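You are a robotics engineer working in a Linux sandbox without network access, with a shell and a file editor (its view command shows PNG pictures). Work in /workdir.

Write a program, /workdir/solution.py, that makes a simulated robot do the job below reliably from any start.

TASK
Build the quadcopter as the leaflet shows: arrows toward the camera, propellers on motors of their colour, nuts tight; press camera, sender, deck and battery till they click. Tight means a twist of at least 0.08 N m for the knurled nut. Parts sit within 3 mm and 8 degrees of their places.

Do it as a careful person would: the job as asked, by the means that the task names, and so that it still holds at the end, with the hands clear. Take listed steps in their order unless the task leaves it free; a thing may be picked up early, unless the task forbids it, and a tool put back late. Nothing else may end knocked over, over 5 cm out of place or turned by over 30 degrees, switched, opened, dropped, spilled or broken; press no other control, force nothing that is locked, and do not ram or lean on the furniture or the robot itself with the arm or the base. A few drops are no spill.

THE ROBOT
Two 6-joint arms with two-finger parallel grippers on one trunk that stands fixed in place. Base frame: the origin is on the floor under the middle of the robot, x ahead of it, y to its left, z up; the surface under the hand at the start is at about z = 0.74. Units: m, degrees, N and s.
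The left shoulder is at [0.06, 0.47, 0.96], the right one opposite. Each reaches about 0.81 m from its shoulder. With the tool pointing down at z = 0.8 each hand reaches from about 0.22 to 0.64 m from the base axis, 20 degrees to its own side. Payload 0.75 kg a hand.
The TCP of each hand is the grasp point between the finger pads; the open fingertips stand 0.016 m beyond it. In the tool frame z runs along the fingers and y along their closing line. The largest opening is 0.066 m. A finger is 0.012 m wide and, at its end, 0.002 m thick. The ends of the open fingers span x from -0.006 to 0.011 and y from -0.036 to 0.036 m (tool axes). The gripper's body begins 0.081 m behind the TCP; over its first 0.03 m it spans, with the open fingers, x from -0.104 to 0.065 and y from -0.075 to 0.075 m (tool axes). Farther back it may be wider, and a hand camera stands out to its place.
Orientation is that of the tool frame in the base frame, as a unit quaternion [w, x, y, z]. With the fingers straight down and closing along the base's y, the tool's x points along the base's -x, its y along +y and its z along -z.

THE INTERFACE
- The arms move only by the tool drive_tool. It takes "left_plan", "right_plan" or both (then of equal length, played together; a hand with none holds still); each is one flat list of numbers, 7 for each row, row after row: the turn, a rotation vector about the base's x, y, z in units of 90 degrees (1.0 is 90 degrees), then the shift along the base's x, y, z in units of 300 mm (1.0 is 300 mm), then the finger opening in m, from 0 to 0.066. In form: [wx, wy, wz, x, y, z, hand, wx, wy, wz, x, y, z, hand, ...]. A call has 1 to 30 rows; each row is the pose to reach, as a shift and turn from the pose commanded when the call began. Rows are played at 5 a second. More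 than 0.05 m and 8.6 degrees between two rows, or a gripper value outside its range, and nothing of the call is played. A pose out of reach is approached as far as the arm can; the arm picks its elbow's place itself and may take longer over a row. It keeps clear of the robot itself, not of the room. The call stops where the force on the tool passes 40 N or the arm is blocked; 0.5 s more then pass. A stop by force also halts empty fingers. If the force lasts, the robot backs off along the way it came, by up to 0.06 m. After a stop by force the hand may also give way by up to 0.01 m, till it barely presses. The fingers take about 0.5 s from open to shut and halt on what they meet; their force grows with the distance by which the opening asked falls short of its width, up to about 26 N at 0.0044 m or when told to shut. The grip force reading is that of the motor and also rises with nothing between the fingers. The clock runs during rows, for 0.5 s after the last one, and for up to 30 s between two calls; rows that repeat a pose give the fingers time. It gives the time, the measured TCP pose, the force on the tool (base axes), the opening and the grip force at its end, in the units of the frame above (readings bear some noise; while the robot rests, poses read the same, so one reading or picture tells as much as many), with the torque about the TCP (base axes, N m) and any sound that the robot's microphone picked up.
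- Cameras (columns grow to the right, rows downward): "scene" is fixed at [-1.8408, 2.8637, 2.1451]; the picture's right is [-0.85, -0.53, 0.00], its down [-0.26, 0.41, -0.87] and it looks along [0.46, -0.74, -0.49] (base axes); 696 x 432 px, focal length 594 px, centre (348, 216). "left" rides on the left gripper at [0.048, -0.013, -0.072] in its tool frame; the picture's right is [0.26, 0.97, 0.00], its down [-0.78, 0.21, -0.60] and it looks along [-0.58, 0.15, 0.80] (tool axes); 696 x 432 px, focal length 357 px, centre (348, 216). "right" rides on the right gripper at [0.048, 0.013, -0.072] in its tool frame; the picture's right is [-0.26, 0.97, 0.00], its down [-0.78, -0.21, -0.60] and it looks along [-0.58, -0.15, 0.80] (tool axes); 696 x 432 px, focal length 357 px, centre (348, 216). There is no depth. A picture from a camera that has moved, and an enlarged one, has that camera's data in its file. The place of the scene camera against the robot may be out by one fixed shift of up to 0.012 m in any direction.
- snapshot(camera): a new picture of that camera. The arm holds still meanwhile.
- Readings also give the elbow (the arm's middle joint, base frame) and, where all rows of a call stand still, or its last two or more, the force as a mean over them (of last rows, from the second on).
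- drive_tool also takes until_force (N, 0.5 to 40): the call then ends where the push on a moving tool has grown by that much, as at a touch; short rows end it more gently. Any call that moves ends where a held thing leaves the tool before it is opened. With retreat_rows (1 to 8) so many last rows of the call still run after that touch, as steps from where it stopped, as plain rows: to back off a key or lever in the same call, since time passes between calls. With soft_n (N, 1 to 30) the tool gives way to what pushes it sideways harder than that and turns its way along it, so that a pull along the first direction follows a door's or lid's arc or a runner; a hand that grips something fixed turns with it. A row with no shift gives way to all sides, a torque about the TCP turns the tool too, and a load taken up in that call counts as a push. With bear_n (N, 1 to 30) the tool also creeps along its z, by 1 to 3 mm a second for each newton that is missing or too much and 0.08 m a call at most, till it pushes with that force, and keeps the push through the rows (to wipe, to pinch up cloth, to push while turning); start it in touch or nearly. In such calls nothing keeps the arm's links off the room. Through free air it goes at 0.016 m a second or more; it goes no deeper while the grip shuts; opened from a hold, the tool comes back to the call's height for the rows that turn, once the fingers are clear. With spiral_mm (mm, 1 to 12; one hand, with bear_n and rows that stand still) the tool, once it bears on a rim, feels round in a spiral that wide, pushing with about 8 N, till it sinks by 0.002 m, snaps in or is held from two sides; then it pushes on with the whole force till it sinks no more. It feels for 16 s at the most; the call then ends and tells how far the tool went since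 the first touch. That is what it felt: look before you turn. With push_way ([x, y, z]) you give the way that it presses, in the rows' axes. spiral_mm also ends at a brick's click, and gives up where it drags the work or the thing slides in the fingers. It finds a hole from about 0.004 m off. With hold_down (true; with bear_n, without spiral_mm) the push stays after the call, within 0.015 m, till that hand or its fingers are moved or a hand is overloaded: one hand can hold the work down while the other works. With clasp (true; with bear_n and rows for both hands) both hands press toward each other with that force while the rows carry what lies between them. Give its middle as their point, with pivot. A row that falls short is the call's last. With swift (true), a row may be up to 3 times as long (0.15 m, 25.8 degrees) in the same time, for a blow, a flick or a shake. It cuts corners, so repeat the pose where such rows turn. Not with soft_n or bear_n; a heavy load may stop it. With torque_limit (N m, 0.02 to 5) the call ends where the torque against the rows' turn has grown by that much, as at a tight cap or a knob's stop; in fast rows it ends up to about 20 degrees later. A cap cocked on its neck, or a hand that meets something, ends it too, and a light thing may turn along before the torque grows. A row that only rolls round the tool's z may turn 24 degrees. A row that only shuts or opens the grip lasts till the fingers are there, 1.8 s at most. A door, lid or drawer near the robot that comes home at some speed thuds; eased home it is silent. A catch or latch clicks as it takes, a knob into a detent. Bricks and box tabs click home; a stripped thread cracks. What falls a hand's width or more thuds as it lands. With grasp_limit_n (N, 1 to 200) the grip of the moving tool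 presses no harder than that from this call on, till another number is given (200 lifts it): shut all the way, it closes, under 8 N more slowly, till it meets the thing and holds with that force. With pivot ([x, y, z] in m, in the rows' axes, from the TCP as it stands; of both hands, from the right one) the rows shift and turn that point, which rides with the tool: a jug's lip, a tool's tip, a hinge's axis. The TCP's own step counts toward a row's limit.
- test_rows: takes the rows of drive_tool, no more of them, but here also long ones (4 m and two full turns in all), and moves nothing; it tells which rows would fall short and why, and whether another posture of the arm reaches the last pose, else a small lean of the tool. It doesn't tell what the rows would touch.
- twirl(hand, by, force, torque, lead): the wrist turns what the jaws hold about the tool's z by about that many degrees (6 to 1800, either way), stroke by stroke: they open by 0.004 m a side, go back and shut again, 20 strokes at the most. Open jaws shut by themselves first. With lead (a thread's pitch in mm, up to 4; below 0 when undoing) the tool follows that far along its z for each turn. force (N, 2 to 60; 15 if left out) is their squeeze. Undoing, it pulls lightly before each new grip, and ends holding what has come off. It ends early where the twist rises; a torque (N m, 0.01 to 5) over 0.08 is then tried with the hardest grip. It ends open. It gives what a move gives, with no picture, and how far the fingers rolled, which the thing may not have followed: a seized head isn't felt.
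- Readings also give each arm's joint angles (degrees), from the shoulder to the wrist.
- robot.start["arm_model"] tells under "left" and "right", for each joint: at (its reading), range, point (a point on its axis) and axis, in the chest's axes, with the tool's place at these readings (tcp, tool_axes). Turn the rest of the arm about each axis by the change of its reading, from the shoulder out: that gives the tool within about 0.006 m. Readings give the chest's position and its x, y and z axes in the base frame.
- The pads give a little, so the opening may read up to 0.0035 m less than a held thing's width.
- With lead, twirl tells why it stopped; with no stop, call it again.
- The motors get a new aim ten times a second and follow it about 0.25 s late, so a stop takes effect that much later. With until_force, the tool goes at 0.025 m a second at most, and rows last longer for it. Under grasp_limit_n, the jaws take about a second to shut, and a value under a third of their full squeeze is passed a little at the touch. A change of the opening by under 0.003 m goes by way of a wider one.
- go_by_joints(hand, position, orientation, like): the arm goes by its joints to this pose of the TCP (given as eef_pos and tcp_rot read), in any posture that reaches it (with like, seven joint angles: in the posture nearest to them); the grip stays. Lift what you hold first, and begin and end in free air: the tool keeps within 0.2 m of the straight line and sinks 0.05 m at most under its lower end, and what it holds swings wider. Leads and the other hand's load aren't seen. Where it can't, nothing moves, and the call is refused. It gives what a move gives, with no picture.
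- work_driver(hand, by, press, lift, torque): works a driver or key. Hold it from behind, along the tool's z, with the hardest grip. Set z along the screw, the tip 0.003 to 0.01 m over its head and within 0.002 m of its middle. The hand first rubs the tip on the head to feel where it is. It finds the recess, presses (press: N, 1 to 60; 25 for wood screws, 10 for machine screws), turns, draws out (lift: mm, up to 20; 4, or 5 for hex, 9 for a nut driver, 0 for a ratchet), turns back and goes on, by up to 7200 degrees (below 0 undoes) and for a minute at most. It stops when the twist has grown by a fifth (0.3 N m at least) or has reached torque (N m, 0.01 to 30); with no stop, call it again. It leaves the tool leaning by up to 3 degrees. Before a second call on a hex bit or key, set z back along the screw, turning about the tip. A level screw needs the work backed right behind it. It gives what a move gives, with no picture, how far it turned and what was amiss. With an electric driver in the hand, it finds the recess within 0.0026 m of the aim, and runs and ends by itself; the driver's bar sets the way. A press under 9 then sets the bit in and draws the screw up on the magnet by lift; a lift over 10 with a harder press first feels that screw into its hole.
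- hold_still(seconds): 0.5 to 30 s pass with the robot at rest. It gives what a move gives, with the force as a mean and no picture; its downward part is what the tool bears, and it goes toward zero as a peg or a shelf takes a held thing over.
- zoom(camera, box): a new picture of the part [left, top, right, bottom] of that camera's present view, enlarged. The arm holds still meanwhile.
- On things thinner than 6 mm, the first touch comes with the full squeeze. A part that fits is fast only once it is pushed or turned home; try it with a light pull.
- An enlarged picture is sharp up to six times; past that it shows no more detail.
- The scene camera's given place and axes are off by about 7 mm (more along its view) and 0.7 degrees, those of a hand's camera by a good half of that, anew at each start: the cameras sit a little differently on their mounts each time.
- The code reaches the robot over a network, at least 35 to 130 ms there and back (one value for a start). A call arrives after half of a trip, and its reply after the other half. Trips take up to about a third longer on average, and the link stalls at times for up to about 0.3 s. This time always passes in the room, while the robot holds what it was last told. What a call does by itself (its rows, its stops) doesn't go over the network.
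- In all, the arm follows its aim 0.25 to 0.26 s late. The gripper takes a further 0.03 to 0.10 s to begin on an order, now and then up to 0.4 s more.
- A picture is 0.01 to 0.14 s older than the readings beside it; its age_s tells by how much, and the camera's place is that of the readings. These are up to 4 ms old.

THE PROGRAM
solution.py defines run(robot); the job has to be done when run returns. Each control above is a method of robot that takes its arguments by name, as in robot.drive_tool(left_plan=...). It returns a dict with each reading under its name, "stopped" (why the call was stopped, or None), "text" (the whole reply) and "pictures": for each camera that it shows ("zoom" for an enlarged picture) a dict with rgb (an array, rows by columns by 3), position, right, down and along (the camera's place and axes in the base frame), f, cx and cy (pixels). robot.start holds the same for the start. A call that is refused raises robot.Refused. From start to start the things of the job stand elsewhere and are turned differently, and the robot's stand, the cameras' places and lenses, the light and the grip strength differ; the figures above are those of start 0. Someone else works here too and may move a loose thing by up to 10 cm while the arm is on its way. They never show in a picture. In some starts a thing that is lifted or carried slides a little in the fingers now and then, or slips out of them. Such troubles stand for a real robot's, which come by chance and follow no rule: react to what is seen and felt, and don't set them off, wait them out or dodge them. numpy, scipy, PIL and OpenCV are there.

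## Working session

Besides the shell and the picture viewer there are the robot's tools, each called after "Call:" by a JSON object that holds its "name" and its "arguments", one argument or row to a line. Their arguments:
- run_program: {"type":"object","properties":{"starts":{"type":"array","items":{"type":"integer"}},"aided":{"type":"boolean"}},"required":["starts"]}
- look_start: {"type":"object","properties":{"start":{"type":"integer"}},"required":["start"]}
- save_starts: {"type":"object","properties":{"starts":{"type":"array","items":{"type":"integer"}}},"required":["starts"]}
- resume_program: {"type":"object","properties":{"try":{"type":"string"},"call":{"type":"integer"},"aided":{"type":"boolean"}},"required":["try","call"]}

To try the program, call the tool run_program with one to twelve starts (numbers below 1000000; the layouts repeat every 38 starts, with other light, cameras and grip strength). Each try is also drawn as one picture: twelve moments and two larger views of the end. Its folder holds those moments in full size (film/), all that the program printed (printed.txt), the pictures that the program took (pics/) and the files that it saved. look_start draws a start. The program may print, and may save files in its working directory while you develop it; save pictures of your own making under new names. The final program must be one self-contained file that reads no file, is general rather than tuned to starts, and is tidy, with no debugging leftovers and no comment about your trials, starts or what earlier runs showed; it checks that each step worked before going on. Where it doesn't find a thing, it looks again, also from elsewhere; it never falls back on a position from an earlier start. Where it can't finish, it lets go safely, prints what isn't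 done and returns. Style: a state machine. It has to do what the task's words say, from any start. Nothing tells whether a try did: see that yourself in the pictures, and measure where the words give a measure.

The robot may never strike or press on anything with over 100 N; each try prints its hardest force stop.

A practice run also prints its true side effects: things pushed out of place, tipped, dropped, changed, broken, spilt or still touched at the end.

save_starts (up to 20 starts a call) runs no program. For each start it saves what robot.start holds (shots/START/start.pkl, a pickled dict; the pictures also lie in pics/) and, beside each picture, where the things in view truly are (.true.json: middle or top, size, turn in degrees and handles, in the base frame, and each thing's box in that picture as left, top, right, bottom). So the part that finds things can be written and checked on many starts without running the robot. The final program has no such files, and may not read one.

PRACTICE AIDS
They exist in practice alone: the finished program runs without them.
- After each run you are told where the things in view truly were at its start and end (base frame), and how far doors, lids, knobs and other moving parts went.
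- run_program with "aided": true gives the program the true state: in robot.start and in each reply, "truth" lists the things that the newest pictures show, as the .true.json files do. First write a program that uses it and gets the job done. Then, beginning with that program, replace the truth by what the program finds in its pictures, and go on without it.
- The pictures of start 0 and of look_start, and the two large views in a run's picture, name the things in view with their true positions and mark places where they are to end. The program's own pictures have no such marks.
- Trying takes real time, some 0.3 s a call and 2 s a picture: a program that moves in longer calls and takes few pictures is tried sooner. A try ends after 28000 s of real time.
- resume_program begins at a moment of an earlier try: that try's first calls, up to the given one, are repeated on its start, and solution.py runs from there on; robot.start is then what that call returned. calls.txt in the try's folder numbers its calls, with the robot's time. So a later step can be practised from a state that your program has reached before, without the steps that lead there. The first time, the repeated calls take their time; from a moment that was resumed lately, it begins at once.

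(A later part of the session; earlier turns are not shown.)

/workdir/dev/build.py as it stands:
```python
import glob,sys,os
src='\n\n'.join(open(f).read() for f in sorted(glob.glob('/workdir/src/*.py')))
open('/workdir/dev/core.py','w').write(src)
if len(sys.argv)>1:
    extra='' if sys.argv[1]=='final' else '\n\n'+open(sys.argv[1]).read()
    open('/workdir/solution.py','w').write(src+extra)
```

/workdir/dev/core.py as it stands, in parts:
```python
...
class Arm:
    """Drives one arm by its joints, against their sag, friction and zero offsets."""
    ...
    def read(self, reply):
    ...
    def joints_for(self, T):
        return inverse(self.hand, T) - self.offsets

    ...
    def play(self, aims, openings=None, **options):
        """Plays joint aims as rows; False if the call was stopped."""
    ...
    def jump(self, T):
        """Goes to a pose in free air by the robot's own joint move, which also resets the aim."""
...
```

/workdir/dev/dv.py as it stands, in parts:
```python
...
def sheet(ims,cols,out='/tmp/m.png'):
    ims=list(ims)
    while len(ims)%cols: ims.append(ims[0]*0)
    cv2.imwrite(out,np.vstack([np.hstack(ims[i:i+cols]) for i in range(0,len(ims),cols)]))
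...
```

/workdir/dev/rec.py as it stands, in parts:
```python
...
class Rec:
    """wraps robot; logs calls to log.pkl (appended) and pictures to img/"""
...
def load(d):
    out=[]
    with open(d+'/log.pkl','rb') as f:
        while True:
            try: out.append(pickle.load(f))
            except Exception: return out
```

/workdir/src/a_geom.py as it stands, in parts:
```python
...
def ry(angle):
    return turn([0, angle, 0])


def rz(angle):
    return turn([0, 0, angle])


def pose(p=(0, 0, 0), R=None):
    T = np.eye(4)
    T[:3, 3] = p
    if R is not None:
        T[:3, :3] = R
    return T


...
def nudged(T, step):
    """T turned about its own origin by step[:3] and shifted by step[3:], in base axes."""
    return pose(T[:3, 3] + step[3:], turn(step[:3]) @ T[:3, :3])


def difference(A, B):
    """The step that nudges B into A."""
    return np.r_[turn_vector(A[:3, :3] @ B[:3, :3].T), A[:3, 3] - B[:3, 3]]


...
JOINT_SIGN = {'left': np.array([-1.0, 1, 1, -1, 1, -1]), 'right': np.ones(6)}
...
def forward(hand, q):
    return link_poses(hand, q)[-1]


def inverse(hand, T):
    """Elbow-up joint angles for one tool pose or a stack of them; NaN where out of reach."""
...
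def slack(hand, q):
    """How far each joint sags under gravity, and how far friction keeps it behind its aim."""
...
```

Call:
{"name": "run_program", "arguments": {
  "starts": [0,1,23],
  "aided": true
}}

```text
start 0: the program ran to its end; ended at 244 s after 276 calls; force stops 0; side effects: none; picture: runs/009_start0/film.png
truly, at the start (base frame, m): quadcopter frame middle [0.445, 0.056, 0.763], turned 76.0 degrees; orange stack spacer middle [0.43, 0.265, 0.753], turned -90.0 degrees; blue flight board middle [0.5, 0.265, 0.754], turned -90.0 degrees; purple standoff middle [0.499, 0.497, 0.754], turned -113.0 degrees; purple standoff middle [0.611, 0.346, 0.754], turned -101.0 degrees; blue propeller middle [0.371, -0.297, 0.756], turned -87.0 degrees; green propeller middle [0.503, -0.304, 0.756], turned -98.0 degrees; blue propeller middle [0.569, -0.308, 0.756], turned -89.0 degrees; green propeller middle [0.437, -0.301, 0.756], turned -100.0 degrees; white flight camera middle [0.413, 0.443, 0.754], turned 51.0 degrees; silver video sender middle [0.453, 0.479, 0.762], turned 118.0 degrees; top deck middle [0.51, 0.41, 0.757], turned -90.0 degrees; yellow flight battery middle [0.52, 0.335, 0.759], turned -90.0 degrees; knurled nut middle [0.587, -0.17, 0.75], turned -161.0 degrees; knurled nut middle [0.417, -0.168, 0.75], turned 177.0 degrees; knurled nut middle [0.353, -0.096, 0.746], turned 162.0 degrees
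truly, at the end (base frame, m): quadcopter frame middle [0.445, 0.056, 0.763], turned 76.0 degrees; orange stack spacer middle [0.43, 0.265, 0.753], turned -90.0 degrees; blue flight board middle [0.5, 0.265, 0.754], turned -90.0 degrees; purple standoff middle [0.499, 0.497, 0.754], turned -113.0 degrees; purple standoff middle [0.611, 0.346, 0.754], turned -101.0 degrees; blue propeller middle [0.371, -0.297, 0.756], turned -87.0 degrees; green propeller middle [0.503, -0.304, 0.756], turned -98.0 degrees; blue propeller middle [0.569, -0.308, 0.756], turned -89.0 degrees; green propeller middle [0.437, -0.301, 0.756], turned -100.0 degrees; white flight camera middle [0.413, 0.443, 0.754], turned 51.0 degrees; silver video sender middle [0.453, 0.479, 0.762], turned 118.0 degrees; top deck middle [0.51, 0.41, 0.757], turned -90.0 degrees; yellow flight battery middle [0.52, 0.335, 0.759], turned -90.0 degrees; knurled nut middle [0.417, -0.168, 0.75], turned 177.0 degrees; grey electronics tray middle [0.455, 0.335, 0.747], turned -90.0 degrees; grey propeller tray middle [0.471, -0.278, 0.749], turned -93.0 degrees
 z -0.7
[1.12 0.76 0.79 0.76 0.52 2.01] z -0.8
[1.65 1.93 0.92 0.69 0.68 0.46] z -2.3
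-3 [-0.49  0.4  -0.94] -6 [-0.74 -0.02 -0.5 ] -15 [ 0.14 -0.04  1.4 ] -30 [ 0.47  0.06 -0.77] -15 [1.28 0.38 1.45] 0 [1.9  1.41 3.19] 
-3 [-3.08 -2.15 -3.64] -6 [0.13 1.45 0.2 ] -15 [-1.41 -0.29 -0.75] -30 [0.85 0.09 0.75] -15 [ 0.58 -0.04  0.4 ] 0 [-0.15 -1.05  0.29] 
-3 [-0.02 -0.93 -2.07] -6 [-0.14 -0.29  1.01] -15 [-0.01  0.8   0.17] -30 [0.72 0.51 0.88] -15 [ 0.9  -0.49  1.07] 0 [ 0.68  0.01 -1.22] 
left jump err [ 0.13 -0.21 -0.79 -4.23 -2.6  -0.16]
[-0.05  0.11  0.11 -0.84 -0.87  0.58]
[ 0.35 -0.06 -0.56 -0.37  0.93 -2.43]
[4.3  1.12 1.48 2.93 2.28 0.32] z 0.8
[3.06 1.07 0.79 1.36 1.18 1.29] z -1.3
[0.77 1.03 0.92 1.41 1.17 0.37] z -1.4
[3.16 1.22 1.27 0.53 0.48 2.19] z 6.5
[6.1  1.19 0.56 1.15 1.07 0.54] z -0.9
[4.2  1.37 1.23 0.93 0.98 2.23] z 4.0
[2.94 3.19 0.68 0.87 0.93 1.08] z 1.7
[2.19 1.49 0.98 2.08 2.16 1.51] z 1.0
[1.51 1.18 1.64 1.52 1.21 1.45] z -2.2
[2.5  1.49 1.38 0.53 2.65 5.02] z -6.7
[2.91 1.87 1.18 0.99 0.93 1.08] z -4.1
[1.25 2.6  1.69 0.34 0.89 1.24] z -6.0
-3 [-0.43  0.41 -1.94] -6 [ 0.46  0.99 -0.02] -15 [-0.03  0.45  1.68] -30 [-0.72 -0.03 -2.16] -15 [ 0.01 -0.57  1.65] 0 [ 1.01  0.03 -0.3 ] 
-3 [-0.51  0.35 -1.58] -6 [-0.19 -0.17  2.19] -15 [-0.02 -0.01 -1.25] -30 [0.66 0.24 1.72] -15 [ 0.56 -1.19 -1.41] 0 [-0.76 -0.91  2.05] 
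-3 [-0.92  0.59 -1.33] -6 [0.79 0.31 0.01] -15 [0.52 0.76 0.29] -30 [0.51 0.45 0.44] -15 [-0.27 -1.39 -0.57] 0 [-0.54 -1.    2.68] 
left jump err [ 0.06  0.09 -0.38 -0.83  1.16 -0.68]
[ 0.15  0.3  -0.2  -0.    0.5  -0.05]
[-0.15 -0.12  0.26  0.09  0.19 -0.36]
[1.08 1.67 1.02 2.97 0.96 0.38] z -0.4
[1.65 0.27 0.31 0.29 0.17] z 0.4
[0.7  1.65 2.27 0.55 1.26 0.85] z -0.1
[0.54 2.24 2.89 0.69 0.46 0.9 ] z 0.3
[1.22 0.29 0.5  0.83 1.29 0.35] z -1.7
[1.67 1.13 1.01 0.65 0.46 0.6 ] z 0.1
[1.46 1.58 0.52 0.4  0.58 0.51] z -0.4
[2.27 0.61 0.64 1.27 1.46 0.48] z 0.8
[1.75 0.48 0.35 0.6  0.61 0.2 ] z -0.5
[1.38 1.45 3.06 2.34 1.61 1.97] z 0.3
[2.11 0.74 0.35 0.43 0.98 0.51] z 0.6
[3.16 1.06 1.03 2.11 2.21 0.95] z 2.1
-3 [ 0.16  0.39 -0.98] -6 [ 0.66 -1.16  0.91] -15 [-1.64  0.1  -1.54] -30 [-0.27  1.38  0.33] -15 [ 1.29 -1.15  1.49] 0 [-0.26 -0.33 -0.8 ] 
-3 [-0.21  0.98 -0.27] -6 [-0.73  1.74 -0.98] -15 [-0.17 -1.1   0.52] -30 [ 0.98 -0.51  0.33] -15 [ 0.44 -1.36  1.34] 0 [0.09 0.68 0.04] 
-3 [-0.33  0.31 -1.97] -6 [-0.97  0.43  0.22] -15 [ 0.14 -0.19 -0.12] -30 [-0.96 -0.17  0.77] -15 [ 1.88 -0.65  1.21] 0 [ 0.46 -0.09 -0.47]

start 1: the program crashed; ended at 82 s after 90 calls; force stops 0; side effects: none; picture: runs/009_start1/film.png
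truly, at the start (base frame, m): quadcopter frame middle [0.378, -0.119, 0.763], turned -95.0 degrees; red power board middle [0.36, 0.115, 0.754], turned 0.0 degrees; orange stack spacer middle [0.43, 0.115, 0.753], turned -90.0 degrees; blue flight board middle [0.5, 0.115, 0.754], turned -90.0 degrees; purple standoff middle [0.279, 0.207, 0.754], turned 54.0 degrees; purple standoff middle [0.425, 0.064, 0.758], turned 77.0 degrees; purple standoff middle [0.316, 0.111, 0.758], turned -157.0 degrees; blue propeller middle [0.374, -0.451, 0.756], turned -77.0 degrees; green propeller middle [0.505, -0.436, 0.756], turned -88.0 degrees; blue propeller middle [0.57, -0.428, 0.756], turned -79.0 degrees; green propeller middle [0.439, -0.443, 0.756], turned -90.0 degrees; silver video sender middle [0.413, 0.328, 0.762], turned 4.0 degrees; top deck middle [0.564, -0.013, 0.746], turned -51.0 degrees; yellow flight battery middle [0.496, 0.185, 0.759], turned -61.0 degrees; knurled nut middle [0.501, -0.272, 0.746], turned 170.0 degrees; knurled nut middle [0.488, -0.337, 0.75], turned 83.0 degrees
truly, at the end (base frame, m): quadcopter frame middle [0.378, -0.119, 0.763], turned -95.0 degrees; red power board middle [0.36, 0.115, 0.754], turned 0.0 degrees; orange stack spacer middle [0.43, 0.115, 0.753], turned -90.0 degrees; blue flight board middle [0.5, 0.115, 0.754], turned -90.0 degrees; purple standoff middle [0.279, 0.207, 0.754], turned 54.0 degrees; purple standoff middle [0.425, 0.064, 0.758], turned 77.0 degrees; purple standoff middle [0.316, 0.111, 0.758], turned -157.0 degrees; silver video sender middle [0.413, 0.328, 0.762], turned 4.0 degrees; top deck middle [0.564, -0.013, 0.746], turned -51.0 degrees; yellow flight battery middle [0.496,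 0.185, 0.759], turned -61.0 degrees; knurled nut middle [0.55, -0.166, 0.746], turned 71.0 degrees; grey electronics tray middle [0.455, 0.185, 0.747], turned -90.0 degrees; quadcopter leaflet middle [0.75, -0.092, 0.873], turned -91.0 degrees; grey propeller tray middle [0.469, -0.415, 0.749], turned -83.0 degrees
right jump err [ 0.77  0.08  0.15 -1.48  3.26 -0.2 ]
[ 0.13 -0.14  0.06  1.07  0.65 -0.1 ]
[-0.28  0.25 -0.12 -0.57 -0.83 -1.07]
[2.06 0.66 0.3  0.7  0.88 1.27] z 0.7
[1.11 0.66 0.71 2.22 0.82 0.48] z 0.1
[2.51 1.77 1.08 0.68 0.88 1.17] z -0.1
[1.76 2.25 0.69 0.41 0.82 0.36] z -0.4
[2.07 0.87 0.75 2.56 1.62 0.58] z -0.5
[0.34 0.49 0.95 1.59 1.41 0.52] z -0.6
[1.98 1.52 1.39 0.47 0.61 0.92] z 0.7
[1.46 0.65 0.11] z 0.3
[1.28 1.14 1.43 0.48 0.88 0.88] z -0.1
[0.69 0.77 0.64 1.63 1.4  0.52] z -0.3
[0.37 0.46 1.37 0.3  0.99 1.28] z -1.9
[2.34 2.28 1.26 1.16 0.51 0.83] z -1.2
-3 [ 0.49 -0.73 -2.11] -6 [-0.47  0.57 -0.44] -15 [0.25 0.07 0.18] -30 [ 0.29 -0.79  0.52] -15 [-0.83  1.3  -0.57] 0 [ 0.66 -0.52  0.33] 
-3 [ 0.72  0.14 -0.8 ] -6 [-0.85 -0.04 -1.27] -15 [0.56 0.08 1.62] -30 [-1.21  0.29 -2.35] -15 [ 0.82 -0.39  3.12] 0 [-0.31  0.7   1.1 ] 
-3 [-0.74 -1.16 -1.74] -6 [ 0.29  0.7  -0.33] -15 [0.57 0.43 0.39] -30 [ 0.91 -0.73  0.65] -15 [-1.03  1.9  -0.65] 0 [-0.17 -1.    0.46] 
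Traceback (most recent call last):
  File "solution.py", line 812, in run
    a.jump(pose([330,450*SIDE[h],1050],ry(180)))
    ~~~~~~^^^^^^^^^^^^^^^^^^^^^^^^^^^^^^^^^^^^^^
  File "solution.py", line 776, in jump
    self.read(self.robot.go_by_joints(hand=self.hand, position=(T[:3, 3] / 1e3).tolist(),
              ~~~~~~~~~~~~~~~~~~~~~~~^^^^^^^^^^^^^^^^^^^^^^^^^^^^^^^^^^^^^^^^^^^^^^^^^^^^
  File "/workdir/dev/rec.py", line 17, in g
    r=f(**kw); s._log(name,kw,r); return r
Refused: it found no way there; nothing moved

start 23: the program ran to its end; ended at 507 s after 260 calls; force stops 0; side effects: none; picture: runs/009_start23/film.png
truly, at the start (base frame, m): quadcopter frame middle [0.418, -0.026, 0.763], turned -89.0 degrees; red power board middle [0.35, 0.22, 0.754], turned -2.0 degrees; orange stack spacer middle [0.42, 0.217, 0.753], turned -92.0 degrees; blue flight board middle [0.49, 0.215, 0.754], turned -92.0 degrees; purple standoff middle [0.315, 0.309, 0.758], turned 35.0 degrees; purple standoff middle [0.412, 0.106, 0.754], turned -134.0 degrees; purple standoff middle [0.578, 0.241, 0.758], turned -153.0 degrees; blue propeller middle [0.349, -0.326, 0.756], turned -87.0 degrees; green propeller middle [0.481, -0.333, 0.756], turned -98.0 degrees; blue propeller middle [0.547, -0.337, 0.756], turned -89.0 degrees; green propeller middle [0.415, -0.33, 0.756], turned -100.0 degrees; white flight camera middle [0.544, 0.208, 0.754], turned -154.0 degrees; top deck middle [0.506, 0.359, 0.757], turned -92.0 degrees; yellow flight battery middle [0.513, 0.284, 0.759], turned -92.0 degrees; knurled nut middle [0.637, -0.376, 0.746], turned 154.0 degrees; knurled nut middle [0.603, -0.074, 0.746], turned -82.0 degrees
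truly, at the end (base frame, m): quadcopter frame middle [0.418, -0.026, 0.763], turned -89.0 degrees; red power board middle [0.35, 0.22, 0.754], turned -2.0 degrees; orange stack spacer middle [0.42, 0.217, 0.753], turned -92.0 degrees; blue flight board middle [0.49, 0.215, 0.754], turned -92.0 degrees; purple standoff middle [0.315, 0.309, 0.758], turned 35.0 degrees; purple standoff middle [0.412, 0.106, 0.754], turned -134.0 degrees; purple standoff middle [0.578, 0.241, 0.758], turned -153.0 degrees; blue propeller middle [0.349, -0.326, 0.756], turned -87.0 degrees; green propeller middle [0.481, -0.333, 0.756], turned -98.0 degrees; blue propeller middle [0.547, -0.337, 0.756], turned -89.0 degrees; green propeller middle [0.415, -0.33, 0.756], turned -100.0 degrees; white flight camera middle [0.544, 0.208, 0.754], turned -154.0 degrees; silver video sender middle [0.547, 0.002, 0.762], turned -15.0 degrees; top deck middle [0.506, 0.359, 0.757], turned -92.0 degrees; yellow flight battery middle [0.513, 0.284, 0.759], turned -92.0 degrees; knurled nut middle [0.637, -0.376, 0.746], turned 154.0 degrees
3 0.87 0.46] z -0.8
[0.9  0.73 1.03 0.27 1.05 1.77] z 0.2
[0.72 1.53 0.43 1.11 0.37 0.76] z -1.4
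[3.08 1.34 0.08] z 2.3
-3 [ 0.3  -0.06 -0.91] -6 [ 0.1   0.36 -0.63] -15 [-0.43 -0.2   0.06] -30 [ 0.58 -0.65  0.21] -15 [-0.57  0.69 -0.02] 0 [-0.38  0.43  0.02] 
-3 [ 1.1  -0.08  0.38] -6 [-0.24 -0.43 -0.59] -15 [-0.25  0.48 -0.13] -30 [-0.81 -0.36  0.36] -15 [ 1.01 -0.53 -0.05] 0 [0.73 0.96 1.08] 
-3 [-0.83  0.16 -1.1 ] -6 [-1.33 -0.3  -0.97] -15 [ 1.12 -1.36  0.06] -30 [0.34 0.62 0.84] -15 [-1.34  0.2  -0.96] 0 [0.82 0.57 1.53] 
left jump err [ 0.32 -0.03 -0.34 -1.68 -0.95  0.27]
[-0.1   0.1  -0.21 -0.19 -0.76 -1.21]
[ 0.35 -0.01  0.33 -0.36  2.6  -0.23]
[5.66 1.38 0.87 0.54 2.25 0.92] z -2.9
[3.18 0.65 0.61 0.16] z -0.5
[0.75 1.24 1.41 0.21 1.14 0.85] z -0.8
[2.92 1.1  0.58 1.29 0.36 0.34] z 0.2
[4.61 0.33 1.99 1.   2.5  0.2 ] z -0.1
[1.23 1.46 0.69 0.3  0.65 1.23] z 2.1
[3.48 1.87 1.39 1.57 0.93 0.82] z 0.7
[2.59 0.85 0.48 0.91 1.12 0.51] z 0.5
[2.46 0.2 ] z -1.7
[1.41 1.77 0.78 0.93 0.24 0.64] z 2.8
[2.17 1.78 0.32 0.5  0.62 0.53] z -0.2
[1.14 0.72 1.52 0.65 2.04 0.25] z 3.4
-3 [-0.24  0.08 -0.82] -6 [ 0.85 -1.31  4.42] -15 [-0.89 -0.05 -0.84] -30 [-0.92  1.86 -2.28] -15 [ 1.29 -2.86  3.81] 0 [ 1.53 -1.21  1.81] 
-3 [-1.98  1.99 -3.6 ] -6 [ 1.44 -0.46  1.32] -15 [-1.29  0.69 -2.42] -30 [-0.37 -0.4   1.09] -15 [ 1.46 -0.55  2.28] 0 [-0.47 -0.07  0.12] 
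-3 [-0.86  1.01 -1.26] -6 [ 0.81 -1.35  1.07] -15 [-0.78  0.93 -2.29] -30 [-0.15  0.27 -0.39] -15 [ 0.11 -0.32  1.81] 0 [ 2.02 -0.29  0.3 ] 
left jump err [ 0.01  0.03  0.4  -0.9   0.91 -0.16]
[-0.06  0.26 -0.09 -0.18 -0.18 -0.29]
[ 0.26 -0.19  0.15 -0.24  0.96 -0.48]
[0.96 1.44 0.62 0.79 0.3  0.53] z 0.8
[1.8  0.58 0.43 0.11] z 0.3
[0.59 0.5  0.23 0.6  0.96 0.95] z 0.4
[1.   1.12 1.73 0.49 0.28 0.72] z 0.4
[1.3  0.59 0.59 0.26 0.78 0.27] z 0.0
[2.68 0.48 0.4  0.69 1.43 0.99] z -0.6
[1.92 0.77 0.8  0.97 1.08 1.15] z -0.5
[2.23 0.64 0.76 0.22 0.82 0.74] z -0.3
[1.44 0.45 0.37 0.48 0.09] z 0.1
[1.39 0.67 0.57 1.22 0.12] z -0.5
[2.33 0.53 0.55 0.71 0.63 0.1 ] z -0.1
[3.51 0.96 0.91 1.11 0.33 0.24] z 0.7
-3 [-0.2   0.16  0.61] -6 [-0.71  0.6  -0.85] -15 [0.96 0.47 0.31] -30 [ 0.07 -0.49  0.24] -15 [ 0.95 -1.    1.27] 0 [-0.24 -0.87 -0.35] 
-3 [-1.32  1.04 -0.84] -6 [ 1.58 -0.4   0.5 ] -15 [-0.91  0.76 -0.73] -30 [-0.25  0.4  -0.31] -15 [ 0.1  -1.07  1.42] 0 [1.32 0.81 0.59] 
-3 [-0.72 -0.02 -1.03] -6 [-0.37  0.5  -0.61] -15 [-1.51 -0.92 -0.83] -30 [ 0.85 -0.57  0.61] -15 [2.   0.83 1.05] 0 [-0.04 -0.36  0.5 ]
```

```bash
cd /workdir; cat >> dev/dv.py <<'E'
def plot(series,w=1400,h=190,title=''):
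    im=np.full((h,w,3),255,np.uint8); cols=[(200,0,0),(0,0,220),(0,150,0),(200,0,200),(0,140,200)]
    series=[(np.arange(len(s)),np.array(s,float)) if not isinstance(s,tuple) else s for s in series]
    X=np.concatenate([s[0] for s in series]); Y=np.concatenate([s[1] for s in series]); x0,x1,y0,y1=np.nanmin(X),np.nanmax(X),np.nanmin(Y),np.nanmax(Y)+1e-9
    f=lambda x,y:(int(40+(x-x0)/(x1-x0+1e-9)*(w-50)),int(h-12-(y-y0)/(y1-y0)*(h-24)))
    for a,b,ax in((y0,y1,1),(x0,x1,0)):
        st=10**np.floor(np.log10((b-a)/2+1e-12)); st*=5 if (b-a)/st>16 else 2 if (b-a)/st>8 else 1
        for v in np.arange(np.ceil(a/st)*st,b,st):
            p,q=(f(x0,v),f(x1,v)) if ax else (f(v,y0),f(v,y1)); cv2.line(im,p,q,(220,220,220)); cv2.putText(im,f'{v:.4g}',(0,p[1]+4) if ax else (p[0],h-2),0,.35,(0,0,0))
    for s,c in zip(series,cols):
        P=[f(x,y) for x,y in zip(*s[:2]) if np.isfinite(y)]
        if len(s)<3: cv2.polylines(im,[np.array(P)],False,c,1,cv2.LINE_AA)
        for p in P: cv2.circle(im,p,2,c,-1)
    cv2.putText(im,title,(45,12),0,.45,(0,0,0)); return im
def aims(run):
    cur={}
    for e in load(run):
        kw=e['kw']
        if e['name']=='go_by_joints': h=kw['hand']; cur[h]=pose(np.array(kw['position'])*1e3,Rotation.from_quat(np.roll(kw['orientation'],-1)).as_matrix())
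        elif e['name']=='drive_tool':
            h='left' if 'left_plan' in kw else 'right'; r=np.array(kw[h+'_plan'][-7:]); cur[h]=nudged(cur[h],np.r_[r[:3]*90,r[3:6]*300])
        else: continue
        yield e,h,inverse(h,cur[h]),np.array(e['r'][h+'_joint angles'])[[0,1,3,4,5,6]]*JOINT_SIGN[h]
E
cat > /tmp/t.py <<'E'
import sys; sys.path.insert(0,'/workdir/dev')
from dv import *
D=[(a,q) for e,h,a,q in aims('runs/009_start0') if e['tag']=='all'][:66]
A=np.array([d[0] for d in D]);Q=np.array([d[1] for d in D]); sag,band=slack('right',Q[0]); print(sag,band)
sheet([plot([A[:,i]+sag[i]-Q[0,i],Q[:,i]-Q[0,i]],title=f'q{i+1}') for i in range(6)],1)
E
python /tmp/t.py
```

```text
[ 0.    1.27  0.42 -0.   -0.    0.  ] [0.1  0.9  0.44 0.17 0.22 0.22]
```

View /tmp/m.png

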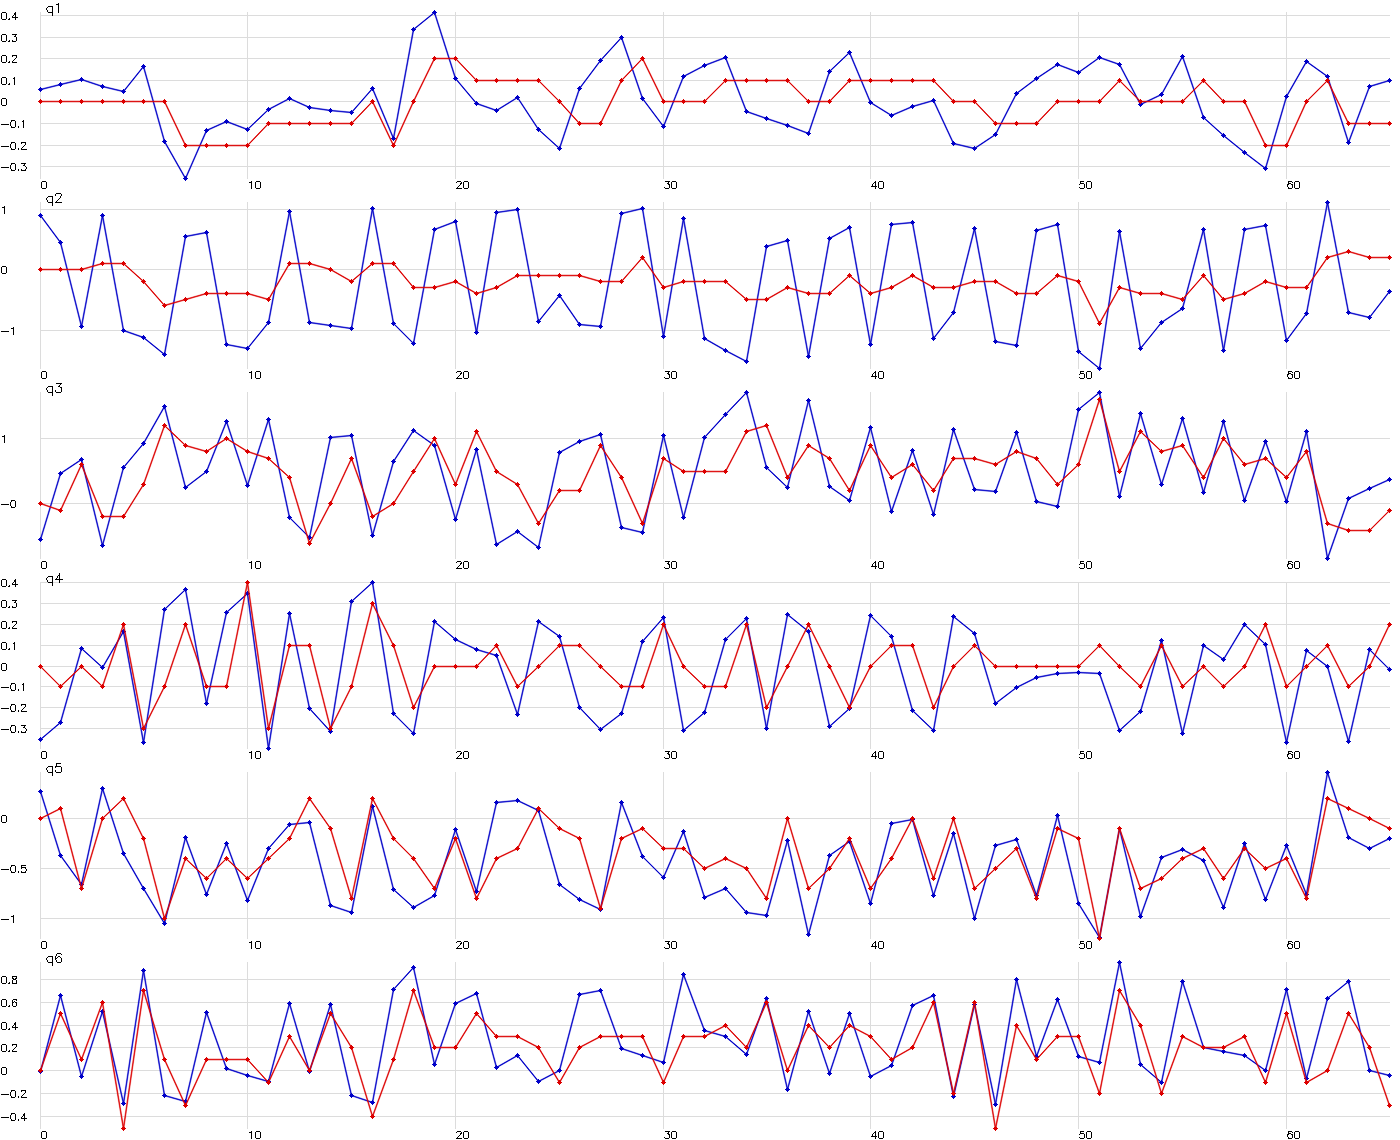

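```bash
cd /workdir; cat > /tmp/x1.py <<'E'
import sys,time
sys.path.insert(0,'/workdir/dev')
from rec import Rec
np.set_printoptions(precision=2,suppress=True,linewidth=170)
def run(robot):
    robot=Rec(robot); rng=np.random.default_rng(1); sys.stdout=open('out.txt','w',buffering=1)
    yaw=[t for t in robot.start['truth'] if 'frame' in t['name']][0]['yaw']
    h,T={76:('right',pose([420,-80,830],rz(40)@ry(180))),-95:('left',pose([420,-50,830],rz(-55)@ry(180-20))),-89:('left',pose([400,300,830],rz(30)@ry(180)))}[yaw]
    a=Arm(robot,h); a.jump(T); q=a.joints_for(T); sag,band=slack(h,q)
    for name,B,prof in (('all1',[.4,1,.7,.8,-1,.8],[1,1,0]),('all3',[.4,1,.7,.8,-1,.8],[1,1,.66,.33,0]),('some1',[0,1,0,.8,-1,.8],[1,1,0]),('some3',[0,1,0,.8,-1,.8],[1,1,.66,.33,0]),('some6',[0,1,0,.8,-1,.8],[1,1,.83,.66,.5,.33,.16,0]),
        ('wrist1',[0,0,0,.5,-.5,.5],[1,1,0]),('wristq',[0,0,0,.5,-.5,.5],[1,0]),('wrist3',[0,0,0,.5,-.5,.5],[1,1,.66,.33,0]),('q25',[0,.6,0,0,-.6,0],[1,1,.5,0])):
        B=np.array(B,float); s=np.sign(B); robot.tag=name; R=[];P=[]
        for k in range(13):
            t=q+np.abs(s)*rng.uniform(-.2,.2,6); end=t-sag+s*band; back=t-B-sag-s*band
            a.play([end+(back-end)*u for u in prof]); R.append(a.q-t); P.append(difference(a.tool,forward(h,t))[3:])
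        print(name,np.mean(R[1:],0),np.std(R[1:],0),np.std(P[1:],0))
    robot.tag='creep'
    for w in (.7,-.7):
        a.play([a.q-sag+w*band]); q0=a.q
        for k in range(4): a.read(robot.hold_still(seconds=3)); print(w,a.q-q0)
E
python dev/build.py /tmp/x1.py
```

```text
(no output)
```

Call:
{"name": "run_program", "arguments": {
  "starts": [0,1,23],
  "aided": true
}}

```text
start 0: the program ran to its end; ended at 200 s after 128 calls; force stops 0; side effects: none; picture: runs/010_start0/film.png
truly, at the start (base frame, m): quadcopter frame middle [0.445, 0.056, 0.763], turned 76.0 degrees; orange stack spacer middle [0.43, 0.265, 0.753], turned -90.0 degrees; blue flight board middle [0.5, 0.265, 0.754], turned -90.0 degrees; purple standoff middle [0.499, 0.497, 0.754], turned -113.0 degrees; purple standoff middle [0.611, 0.346, 0.754], turned -101.0 degrees; blue propeller middle [0.371, -0.297, 0.756], turned -87.0 degrees; green propeller middle [0.503, -0.304, 0.756], turned -98.0 degrees; blue propeller middle [0.569, -0.308, 0.756], turned -89.0 degrees; green propeller middle [0.437, -0.301, 0.756], turned -100.0 degrees; white flight camera middle [0.413, 0.443, 0.754], turned 51.0 degrees; silver video sender middle [0.453, 0.479, 0.762], turned 118.0 degrees; top deck middle [0.51, 0.41, 0.757], turned -90.0 degrees; yellow flight battery middle [0.52, 0.335, 0.759], turned -90.0 degrees; knurled nut middle [0.587, -0.17, 0.75], turned -161.0 degrees; knurled nut middle [0.417, -0.168, 0.75], turned 177.0 degrees; knurled nut middle [0.353, -0.096, 0.746], turned 162.0 degrees
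truly, at the end (base frame, m): quadcopter frame middle [0.445, 0.056, 0.763], turned 76.0 degrees; orange stack spacer middle [0.43, 0.265, 0.753], turned -90.0 degrees; blue flight board middle [0.5, 0.265, 0.754], turned -90.0 degrees; purple standoff middle [0.499, 0.497, 0.754], turned -113.0 degrees; purple standoff middle [0.611, 0.346, 0.754], turned -101.0 degrees; white flight camera middle [0.413, 0.443, 0.754], turned 51.0 degrees; silver video sender middle [0.453, 0.479, 0.762], turned 118.0 degrees; top deck middle [0.51, 0.41, 0.757], turned -90.0 degrees; yellow flight battery middle [0.52, 0.335, 0.759], turned -90.0 degrees; knurled nut middle [0.587, -0.17, 0.75], turned -161.0 degrees; grey propeller tray middle [0.471, -0.278, 0.749], turned -93.0 degrees; grey electronics tray middle [0.455, 0.335, 0.747], turned -90.0 degrees; quadcopter leaflet middle [0.753, 0.067, 0.873], turned -87.0 degrees; teal junior t-shirt middle [0.666, 0.599, 0.778], its own corners (two of the hem, then the upper outer ends) [[0.659, 0.576, 0.773], [0.692, 0.597, 0.746], [0.607, 0.623, 0.745], [0.762, 0.66, 0.745]], the middle of its top edge [0.681, 0.669, 0.746], 17% lying open; white laundry tub middle [0.66, 0.61, 0.775], turned 0.0 degrees

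start 1: the program ran to its end; ended at 206 s after 128 calls; force stops 0; side effects: none; picture: runs/010_start1/film.png
truly, at the start (base frame, m): quadcopter frame middle [0.378, -0.119, 0.763], turned -95.0 degrees; red power board middle [0.36, 0.115, 0.754], turned 0.0 degrees; orange stack spacer middle [0.43, 0.115, 0.753], turned -90.0 degrees; blue flight board middle [0.5, 0.115, 0.754], turned -90.0 degrees; purple standoff middle [0.279, 0.207, 0.754], turned 54.0 degrees; purple standoff middle [0.425, 0.064, 0.758], turned 77.0 degrees; purple standoff middle [0.316, 0.111, 0.758], turned -157.0 degrees; blue propeller middle [0.374, -0.451, 0.756], turned -77.0 degrees; green propeller middle [0.505, -0.436, 0.756], turned -88.0 degrees; blue propeller middle [0.57, -0.428, 0.756], turned -79.0 degrees; green propeller middle [0.439, -0.443, 0.756], turned -90.0 degrees; silver video sender middle [0.413, 0.328, 0.762], turned 4.0 degrees; top deck middle [0.564, -0.013, 0.746], turned -51.0 degrees; yellow flight battery middle [0.496, 0.185, 0.759], turned -61.0 degrees; knurled nut middle [0.501, -0.272, 0.746], turned 170.0 degrees; knurled nut middle [0.488, -0.337, 0.75], turned 83.0 degrees
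truly, at the end (base frame, m): quadcopter frame middle [0.378, -0.119, 0.763], turned -95.0 degrees; red power board middle [0.36, 0.115, 0.754], turned 0.0 degrees; orange stack spacer middle [0.43, 0.115, 0.753], turned -90.0 degrees; blue flight board middle [0.5, 0.115, 0.754], turned -90.0 degrees; purple standoff middle [0.279, 0.207, 0.754], turned 54.0 degrees; purple standoff middle [0.425, 0.064, 0.758], turned 77.0 degrees; purple standoff middle [0.316, 0.111, 0.758], turned -157.0 degrees; blue propeller middle [0.374, -0.451, 0.756], turned -77.0 degrees; green propeller middle [0.505, -0.436, 0.756], turned -88.0 degrees; blue propeller middle [0.57, -0.428, 0.756], turned -79.0 degrees; green propeller middle [0.439, -0.443, 0.756], turned -90.0 degrees; silver video sender middle [0.413, 0.328, 0.762], turned 4.0 degrees; top deck middle [0.564, -0.013, 0.746], turned -51.0 degrees; yellow flight battery middle [0.496, 0.185, 0.759], turned -61.0 degrees; knurled nut middle [0.501, -0.272, 0.746], turned 170.0 degrees; knurled nut middle [0.488, -0.337, 0.75], turned 83.0 degrees

start 23: the program ran to its end; ended at 201 s after 128 calls; force stops 0; side effects: none; picture: runs/010_start23/film.png
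truly, at the start (base frame, m): quadcopter frame middle [0.418, -0.026, 0.763], turned -89.0 degrees; red power board middle [0.35, 0.22, 0.754], turned -2.0 degrees; orange stack spacer middle [0.42, 0.217, 0.753], turned -92.0 degrees; blue flight board middle [0.49, 0.215, 0.754], turned -92.0 degrees; purple standoff middle [0.315, 0.309, 0.758], turned 35.0 degrees; purple standoff middle [0.412, 0.106, 0.754], turned -134.0 degrees; purple standoff middle [0.578, 0.241, 0.758], turned -153.0 degrees; blue propeller middle [0.349, -0.326, 0.756], turned -87.0 degrees; green propeller middle [0.481, -0.333, 0.756], turned -98.0 degrees; blue propeller middle [0.547, -0.337, 0.756], turned -89.0 degrees; green propeller middle [0.415, -0.33, 0.756], turned -100.0 degrees; white flight camera middle [0.544, 0.208, 0.754], turned -154.0 degrees; top deck middle [0.506, 0.359, 0.757], turned -92.0 degrees; yellow flight battery middle [0.513, 0.284, 0.759], turned -92.0 degrees; knurled nut middle [0.637, -0.376, 0.746], turned 154.0 degrees; knurled nut middle [0.603, -0.074, 0.746], turned -82.0 degrees
truly, at the end (base frame, m): quadcopter frame middle [0.418, -0.026, 0.763], turned -89.0 degrees; red power board middle [0.35, 0.22, 0.754], turned -2.0 degrees; orange stack spacer middle [0.42, 0.217, 0.753], turned -92.0 degrees; blue flight board middle [0.49, 0.215, 0.754], turned -92.0 degrees; purple standoff middle [0.315, 0.309, 0.758], turned 35.0 degrees; purple standoff middle [0.412, 0.106, 0.754], turned -134.0 degrees; purple standoff middle [0.578, 0.241, 0.758], turned -153.0 degrees; blue propeller middle [0.349, -0.326, 0.756], turned -87.0 degrees; green propeller middle [0.481, -0.333, 0.756], turned -98.0 degrees; blue propeller middle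 [0.547, -0.337, 0.756], turned -89.0 degrees; green propeller middle [0.415, -0.33, 0.756], turned -100.0 degrees; white flight camera middle [0.544, 0.208, 0.754], turned -154.0 degrees; top deck middle [0.506, 0.359, 0.757], turned -92.0 degrees; yellow flight battery middle [0.513, 0.284, 0.759], turned -92.0 degrees; knurled nut middle [0.637, -0.376, 0.746], turned 154.0 degrees; knurled nut middle [0.603, -0.074, 0.746], turned -82.0 degrees
```

```bash
cd /workdir; cat runs/010*/out.txt
```

```text
all1 [-0.06 -0.04  0.16  0.03 -0.13 -0.06] [0.13 0.16 0.31 0.11 0.2  0.2 ] [1.12 0.86 0.58]
all3 [-0.14  0.04  0.01  0.07  0.04 -0.14] [0.07 0.16 0.33 0.09 0.19 0.16] [0.71 0.73 0.52]
some1 [ 0.02 -0.04 -0.09 -0.06  0.04  0.02] [0.01 0.17 0.17 0.08 0.21 0.17] [0.66 0.69 1.38]
some3 [-0.   -0.06  0.07  0.05 -0.11 -0.1 ] [0.01 0.13 0.15 0.13 0.2  0.11] [0.79 0.57 1.  ]
some6 [ 0.02  0.03  0.02  0.02 -0.14  0.01] [0.01 0.12 0.08 0.14 0.21 0.16] [0.39 0.7  0.97]
wrist1 [ 0.02 -0.16 -0.03  0.03  0.03 -0.05] [0.01 0.01 0.08 0.1  0.23 0.14] [0.46 0.48 0.37]
wristq [ 0.01 -0.18  0.04  0.07 -0.04 -0.23] [0.02 0.01 0.12 0.11 0.25 0.16] [0.67 0.62 0.57]
wrist3 [-0.01 -0.21  0.03 -0.02 -0.1  -0.21] [0.01 0.02 0.08 0.07 0.11 0.15] [0.42 0.39 0.31]
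q25 [-0.01 -0.04  0.    0.06 -0.23 -0.23] [0.01 0.08 0.12 0.06 0.14 0.13] [0.52 0.54 0.5 ]
0.7 [ 0.01  0.02  0.04  0.   -0.02  0.  ]
0.7 [ 0.03  0.04  0.05  0.01 -0.02  0.  ]
0.7 [ 0.03  0.03  0.15  0.01 -0.11  0.  ]
0.7 [-0.    0.04  0.17  0.1  -0.09  0.  ]
-0.7 [ 0.01 -0.03 -0.21  0.    0.06  0.  ]
-0.7 [ 0.   -0.13 -0.28  0.    0.09  0.  ]
-0.7 [-0.01 -0.2  -0.31 -0.    0.09  0.  ]
-0.7 [ 0.03 -0.24 -0.37 -0.09  0.1   0.  ]
all1 [-0.05  0.05 -0.18 -0.01  0.19  0.06] [0.18 0.34 0.68 0.21 0.33 0.35] [1.33 1.84 1.  ]
all3 [-0.04 -0.08  0.34  0.05 -0.29  0.09] [0.1  0.15 0.33 0.1  0.23 0.18] [0.71 0.9  0.96]
some1 [-0.04 -0.09  0.11 -0.01  0.02  0.06] [0.06 0.25 0.38 0.15 0.29 0.26] [0.79 0.79 1.45]
some3 [-0.04 -0.24  0.43 -0.08 -0.28  0.14] [0.04 0.15 0.25 0.11 0.17 0.12] [0.69 0.77 1.4 ]
some6 [-0.05 -0.01  0.08  0.   -0.09  0.07] [0.02 0.16 0.22 0.13 0.26 0.16] [0.64 0.54 1.39]
wrist1 [-0.07  0.1  -0.    0.08  0.05  0.05] [0.01 0.07 0.27 0.14 0.3  0.17] [0.52 0.58 1.01]
wristq [-0.06 -0.09  0.21  0.09 -0.17  0.02] [0.01 0.04 0.15 0.1  0.26 0.19] [0.37 0.57 0.85]
wrist3 [-0.08 -0.2   0.03  0.07  0.05  0.03] [0.01 0.03 0.17 0.12 0.21 0.22] [0.44 0.57 1.03]
q25 [-0.08 -0.26  0.38  0.07 -0.36 -0.08] [0.01 0.25 0.37 0.09 0.26 0.2 ] [0.76 0.93 1.54]
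0.7 [ 0.01  0.01 -0.02 -0.1   0.18  0.  ]
0.7 [ 0.    0.03 -0.01 -0.1   0.18  0.  ]
0.7 [-0.01  0.03 -0.02 -0.1   0.36  0.  ]
0.7 [-0.01  0.05 -0.09 -0.1   0.39  0.  ]
-0.7 [-0.02 -0.12 -0.    0.02  0.01  0.  ]
-0.7 [-0.05 -0.22 -0.01  0.01  0.    0.  ]
-0.7 [-0.03 -0.31 -0.01  0.02 -0.01  0.  ]
-0.7 [-0.05 -0.43  0.07  0.01 -0.12  0.  ]
all1 [-0.03  0.02  0.09 -0.02 -0.02  0.2 ] [0.13 0.07 0.12 0.18 0.13 0.26] [0.52 0.54 0.53]
all3 [ 0.06  0.06  0.07 -0.18  0.02  0.41] [0.06 0.09 0.16 0.15 0.19 0.17] [0.39 0.36 0.27]
some1 [ 0.06 -0.   -0.02 -0.04 -0.01  0.08] [0.02 0.09 0.04 0.12 0.16 0.23] [0.73 0.46 0.6 ]
some3 [ 0.06  0.08 -0.08  0.    0.02  0.08] [0.02 0.07 0.02 0.17 0.15 0.24] [0.48 0.59 0.43]
some6 [ 0.03  0.02 -0.1  -0.34 -0.1   0.47] [0.03 0.06 0.03 0.12 0.16 0.13] [0.59 0.35 0.35]
wrist1 [-0.    0.01 -0.16 -0.13  0.12  0.2 ] [0.01 0.01 0.02 0.17 0.13 0.28] [0.51 0.51 0.15]
wristq [-0.01 -0.05 -0.16 -0.    0.02  0.16] [0.01 0.02 0.02 0.13 0.21 0.12] [0.56 0.56 0.09]
wrist3 [-0.01 -0.07 -0.19  0.03  0.27  0.16] [0.02 0.01 0.02 0.08 0.12 0.17] [0.42 0.27 0.11]
q25 [-0.04  0.05 -0.16 -0.08 -0.03  0.07] [0.02 0.08 0.02 0.1  0.14 0.12] [0.55 0.35 0.56]
0.7 [ 0.01  0.05 -0.02  0.    0.01  0.  ]
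0.7 [ 0.01  0.08 -0.04  0.01  0.08  0.  ]
0.7 [ 0.02  0.1  -0.04  0.01  0.07  0.  ]
0.7 [ 0.03  0.15 -0.06  0.01  0.08  0.  ]
-0.7 [ 0.   -0.05 -0.12  0.    0.03  0.  ]
-0.7 [ 0.01 -0.13 -0.17 -0.09 -0.01  0.  ]
-0.7 [ 0.02 -0.19 -0.27 -0.09  0.02  0.  ]
-0.7 [ 0.03 -0.25 -0.29 -0.09 -0.02  0.  ]
```

```bash
cd /workdir; cat > /tmp/t.py <<'E'
import sys; sys.path.insert(0,'/workdir/dev')
from dv import *
ims=[]
for run in ('runs/010_start0','runs/010_start23'):
    D=[(a,q,e['r']['time']) for e,h,a,q in aims(run)][1:118]
    A=np.array([d[0] for d in D]);Q=np.array([d[1] for d in D])
    print(np.diff([d[2] for d in D])[:26])
    print(np.corrcoef((Q-A)[:26].T))
    for i in (0,2,4,5):
        ims.append(np.hstack([plot([Q[:,i]-A[:,i]],1000,140,title=f'q{i+1}'),plot([(A[:,i]-A[:,i].mean(),Q[:,i]-A[:,i],0)],300,140)]))
sheet(ims,1)
E
python /tmp/t.py
```

```text
[1.2 1.1 1.3 1.3 1.2 1.1 1.2 1.2 1.2 1.2 1.1 1.2 1.6 1.6 1.5 1.6 1.9 1.6 1.6 1.6 1.5 1.6 1.6 1.6 1.6 1.1]
[[ 1.   -0.25  0.25 -0.35 -0.24  0.68]
 [-0.25  1.   -0.92  0.2   0.8  -0.1 ]
 [ 0.25 -0.92  1.   -0.11 -0.88  0.1 ]
 [-0.35  0.2  -0.11  1.   -0.13 -0.47]
 [-0.24  0.8  -0.88 -0.13  1.   -0.11]
 [ 0.68 -0.1   0.1  -0.47 -0.11  1.  ]]
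[1.3 1.2 1.2 1.2 1.2 1.2 1.2 1.2 1.2 1.3 1.1 1.2 1.6 1.6 1.6 1.6 1.6 1.6 1.6 1.6 1.6 1.6 1.6 1.5 1.7 1.1]
[[ 1.    0.32 -0.32 -0.71  0.25  0.69]
 [ 0.32  1.   -0.7  -0.32  0.33  0.35]
 [-0.32 -0.7   1.    0.4  -0.75 -0.25]
 [-0.71 -0.32  0.4   1.   -0.28 -0.74]
 [ 0.25  0.33 -0.75 -0.28  1.    0.18]
 [ 0.69  0.35 -0.25 -0.74  0.18  1.  ]]
```

View /tmp/m.png

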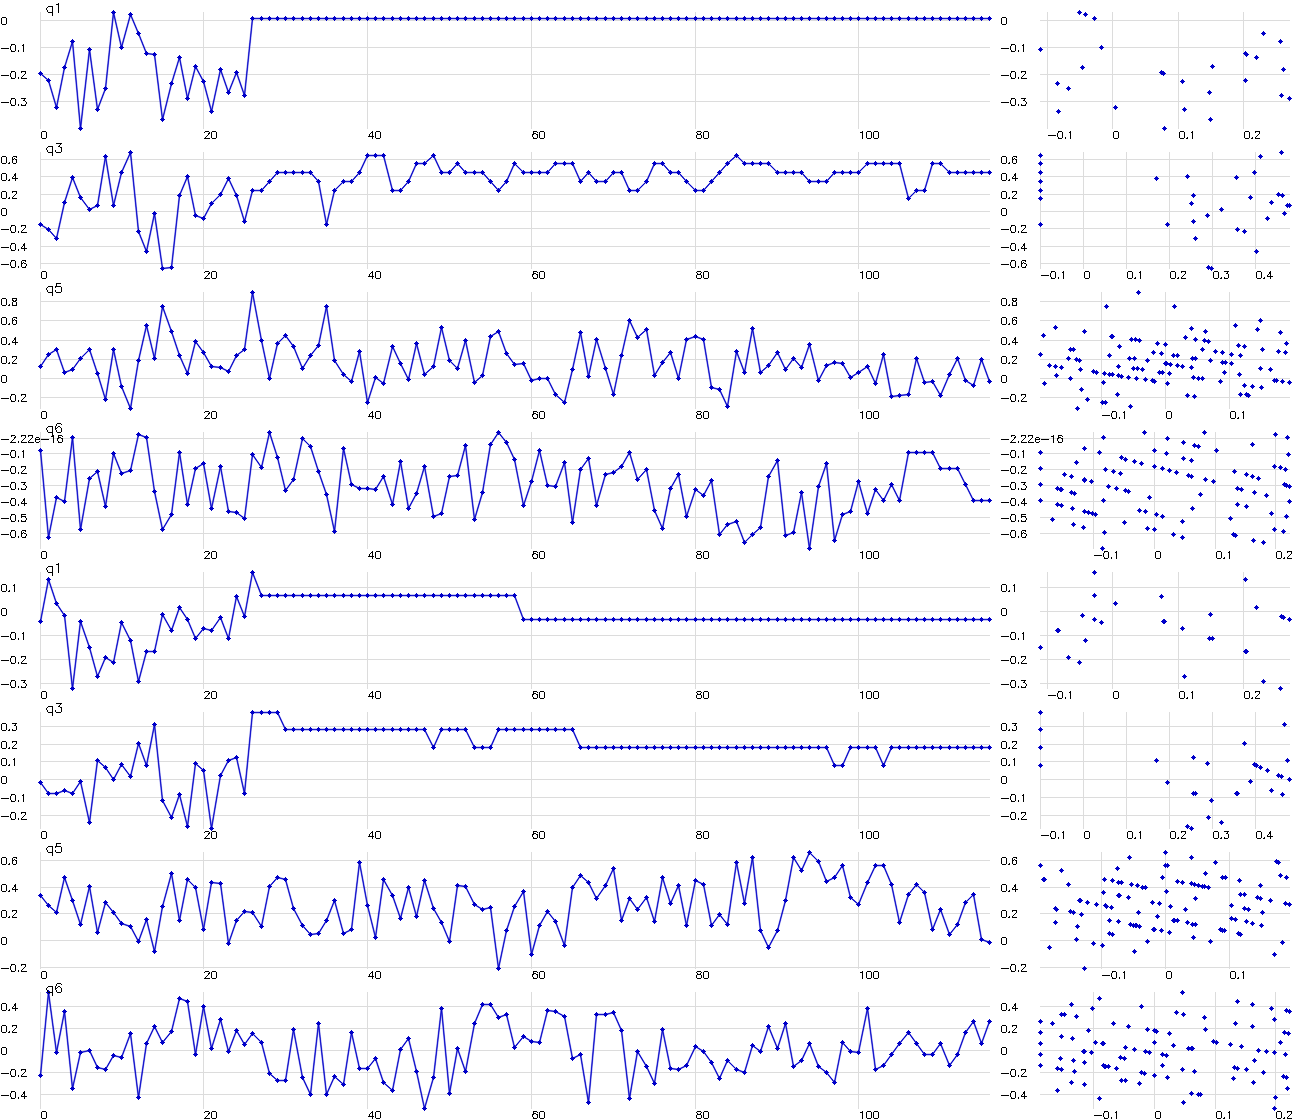

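```bash
cd /workdir; sed -n 3,5p runs/010_start0/calls.txt | cut -c1-400; cat > /tmp/x1.py <<'E'
import sys,time
sys.path.insert(0,'/workdir/dev')
from rec import Rec
np.set_printoptions(precision=2,suppress=True,linewidth=170)
def run(robot):
    robot=Rec(robot); rng=np.random.default_rng(1); sys.stdout=open('out.txt','w',buffering=1)
    h,T='right',pose([420,-80,830],rz(40)@ry(180))
    a=Arm(robot,h); a.jump(T); q=a.joints_for(T); sag,band=slack(h,q)
    def go(rows): a.read(robot.drive_tool(right_plan=[float(v) for r in rows for v in [*r,0.066]]))
    B=np.array([.02,.02,.02,.02,.0,.03]); Z=B*0
    for name,rows in (('zero',[Z]),('same1',[B,B,Z]),('samehold',[B,B,Z,Z,Z,Z,Z,Z]),('same5',[B,B,B*.8,B*.6,B*.4,B*.2,Z]),('ease',[B,B,B*.5,B*.2,B*.1,Z]),('zero8',[Z]*8)):
        robot.tag=name; R=[];P=[]
        for k in range(15):
            go(rows); R.append(a.q-q); P.append(difference(a.tool,T))
        P=np.array(P); print(name,np.mean(R[1:],0),np.std(R[1:],0),np.std(P[1:],0)); print(P[:,3]);print(P[:,4]);print(P[:,2])
    robot.tag='tiny'
    for k in range(10): go([[0,0,0.002,0,0,0]])
    o=[]
    for k in range(40): go([[0,0,0.0004,0,0,0]]); o.append(a.q[5])
    print(np.array(o))
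E
python dev/build.py /tmp/x1.py
```

```text
3 3.8 s drive_tool
4 4.9 s drive_tool
5 6.2 s drive_tool
```

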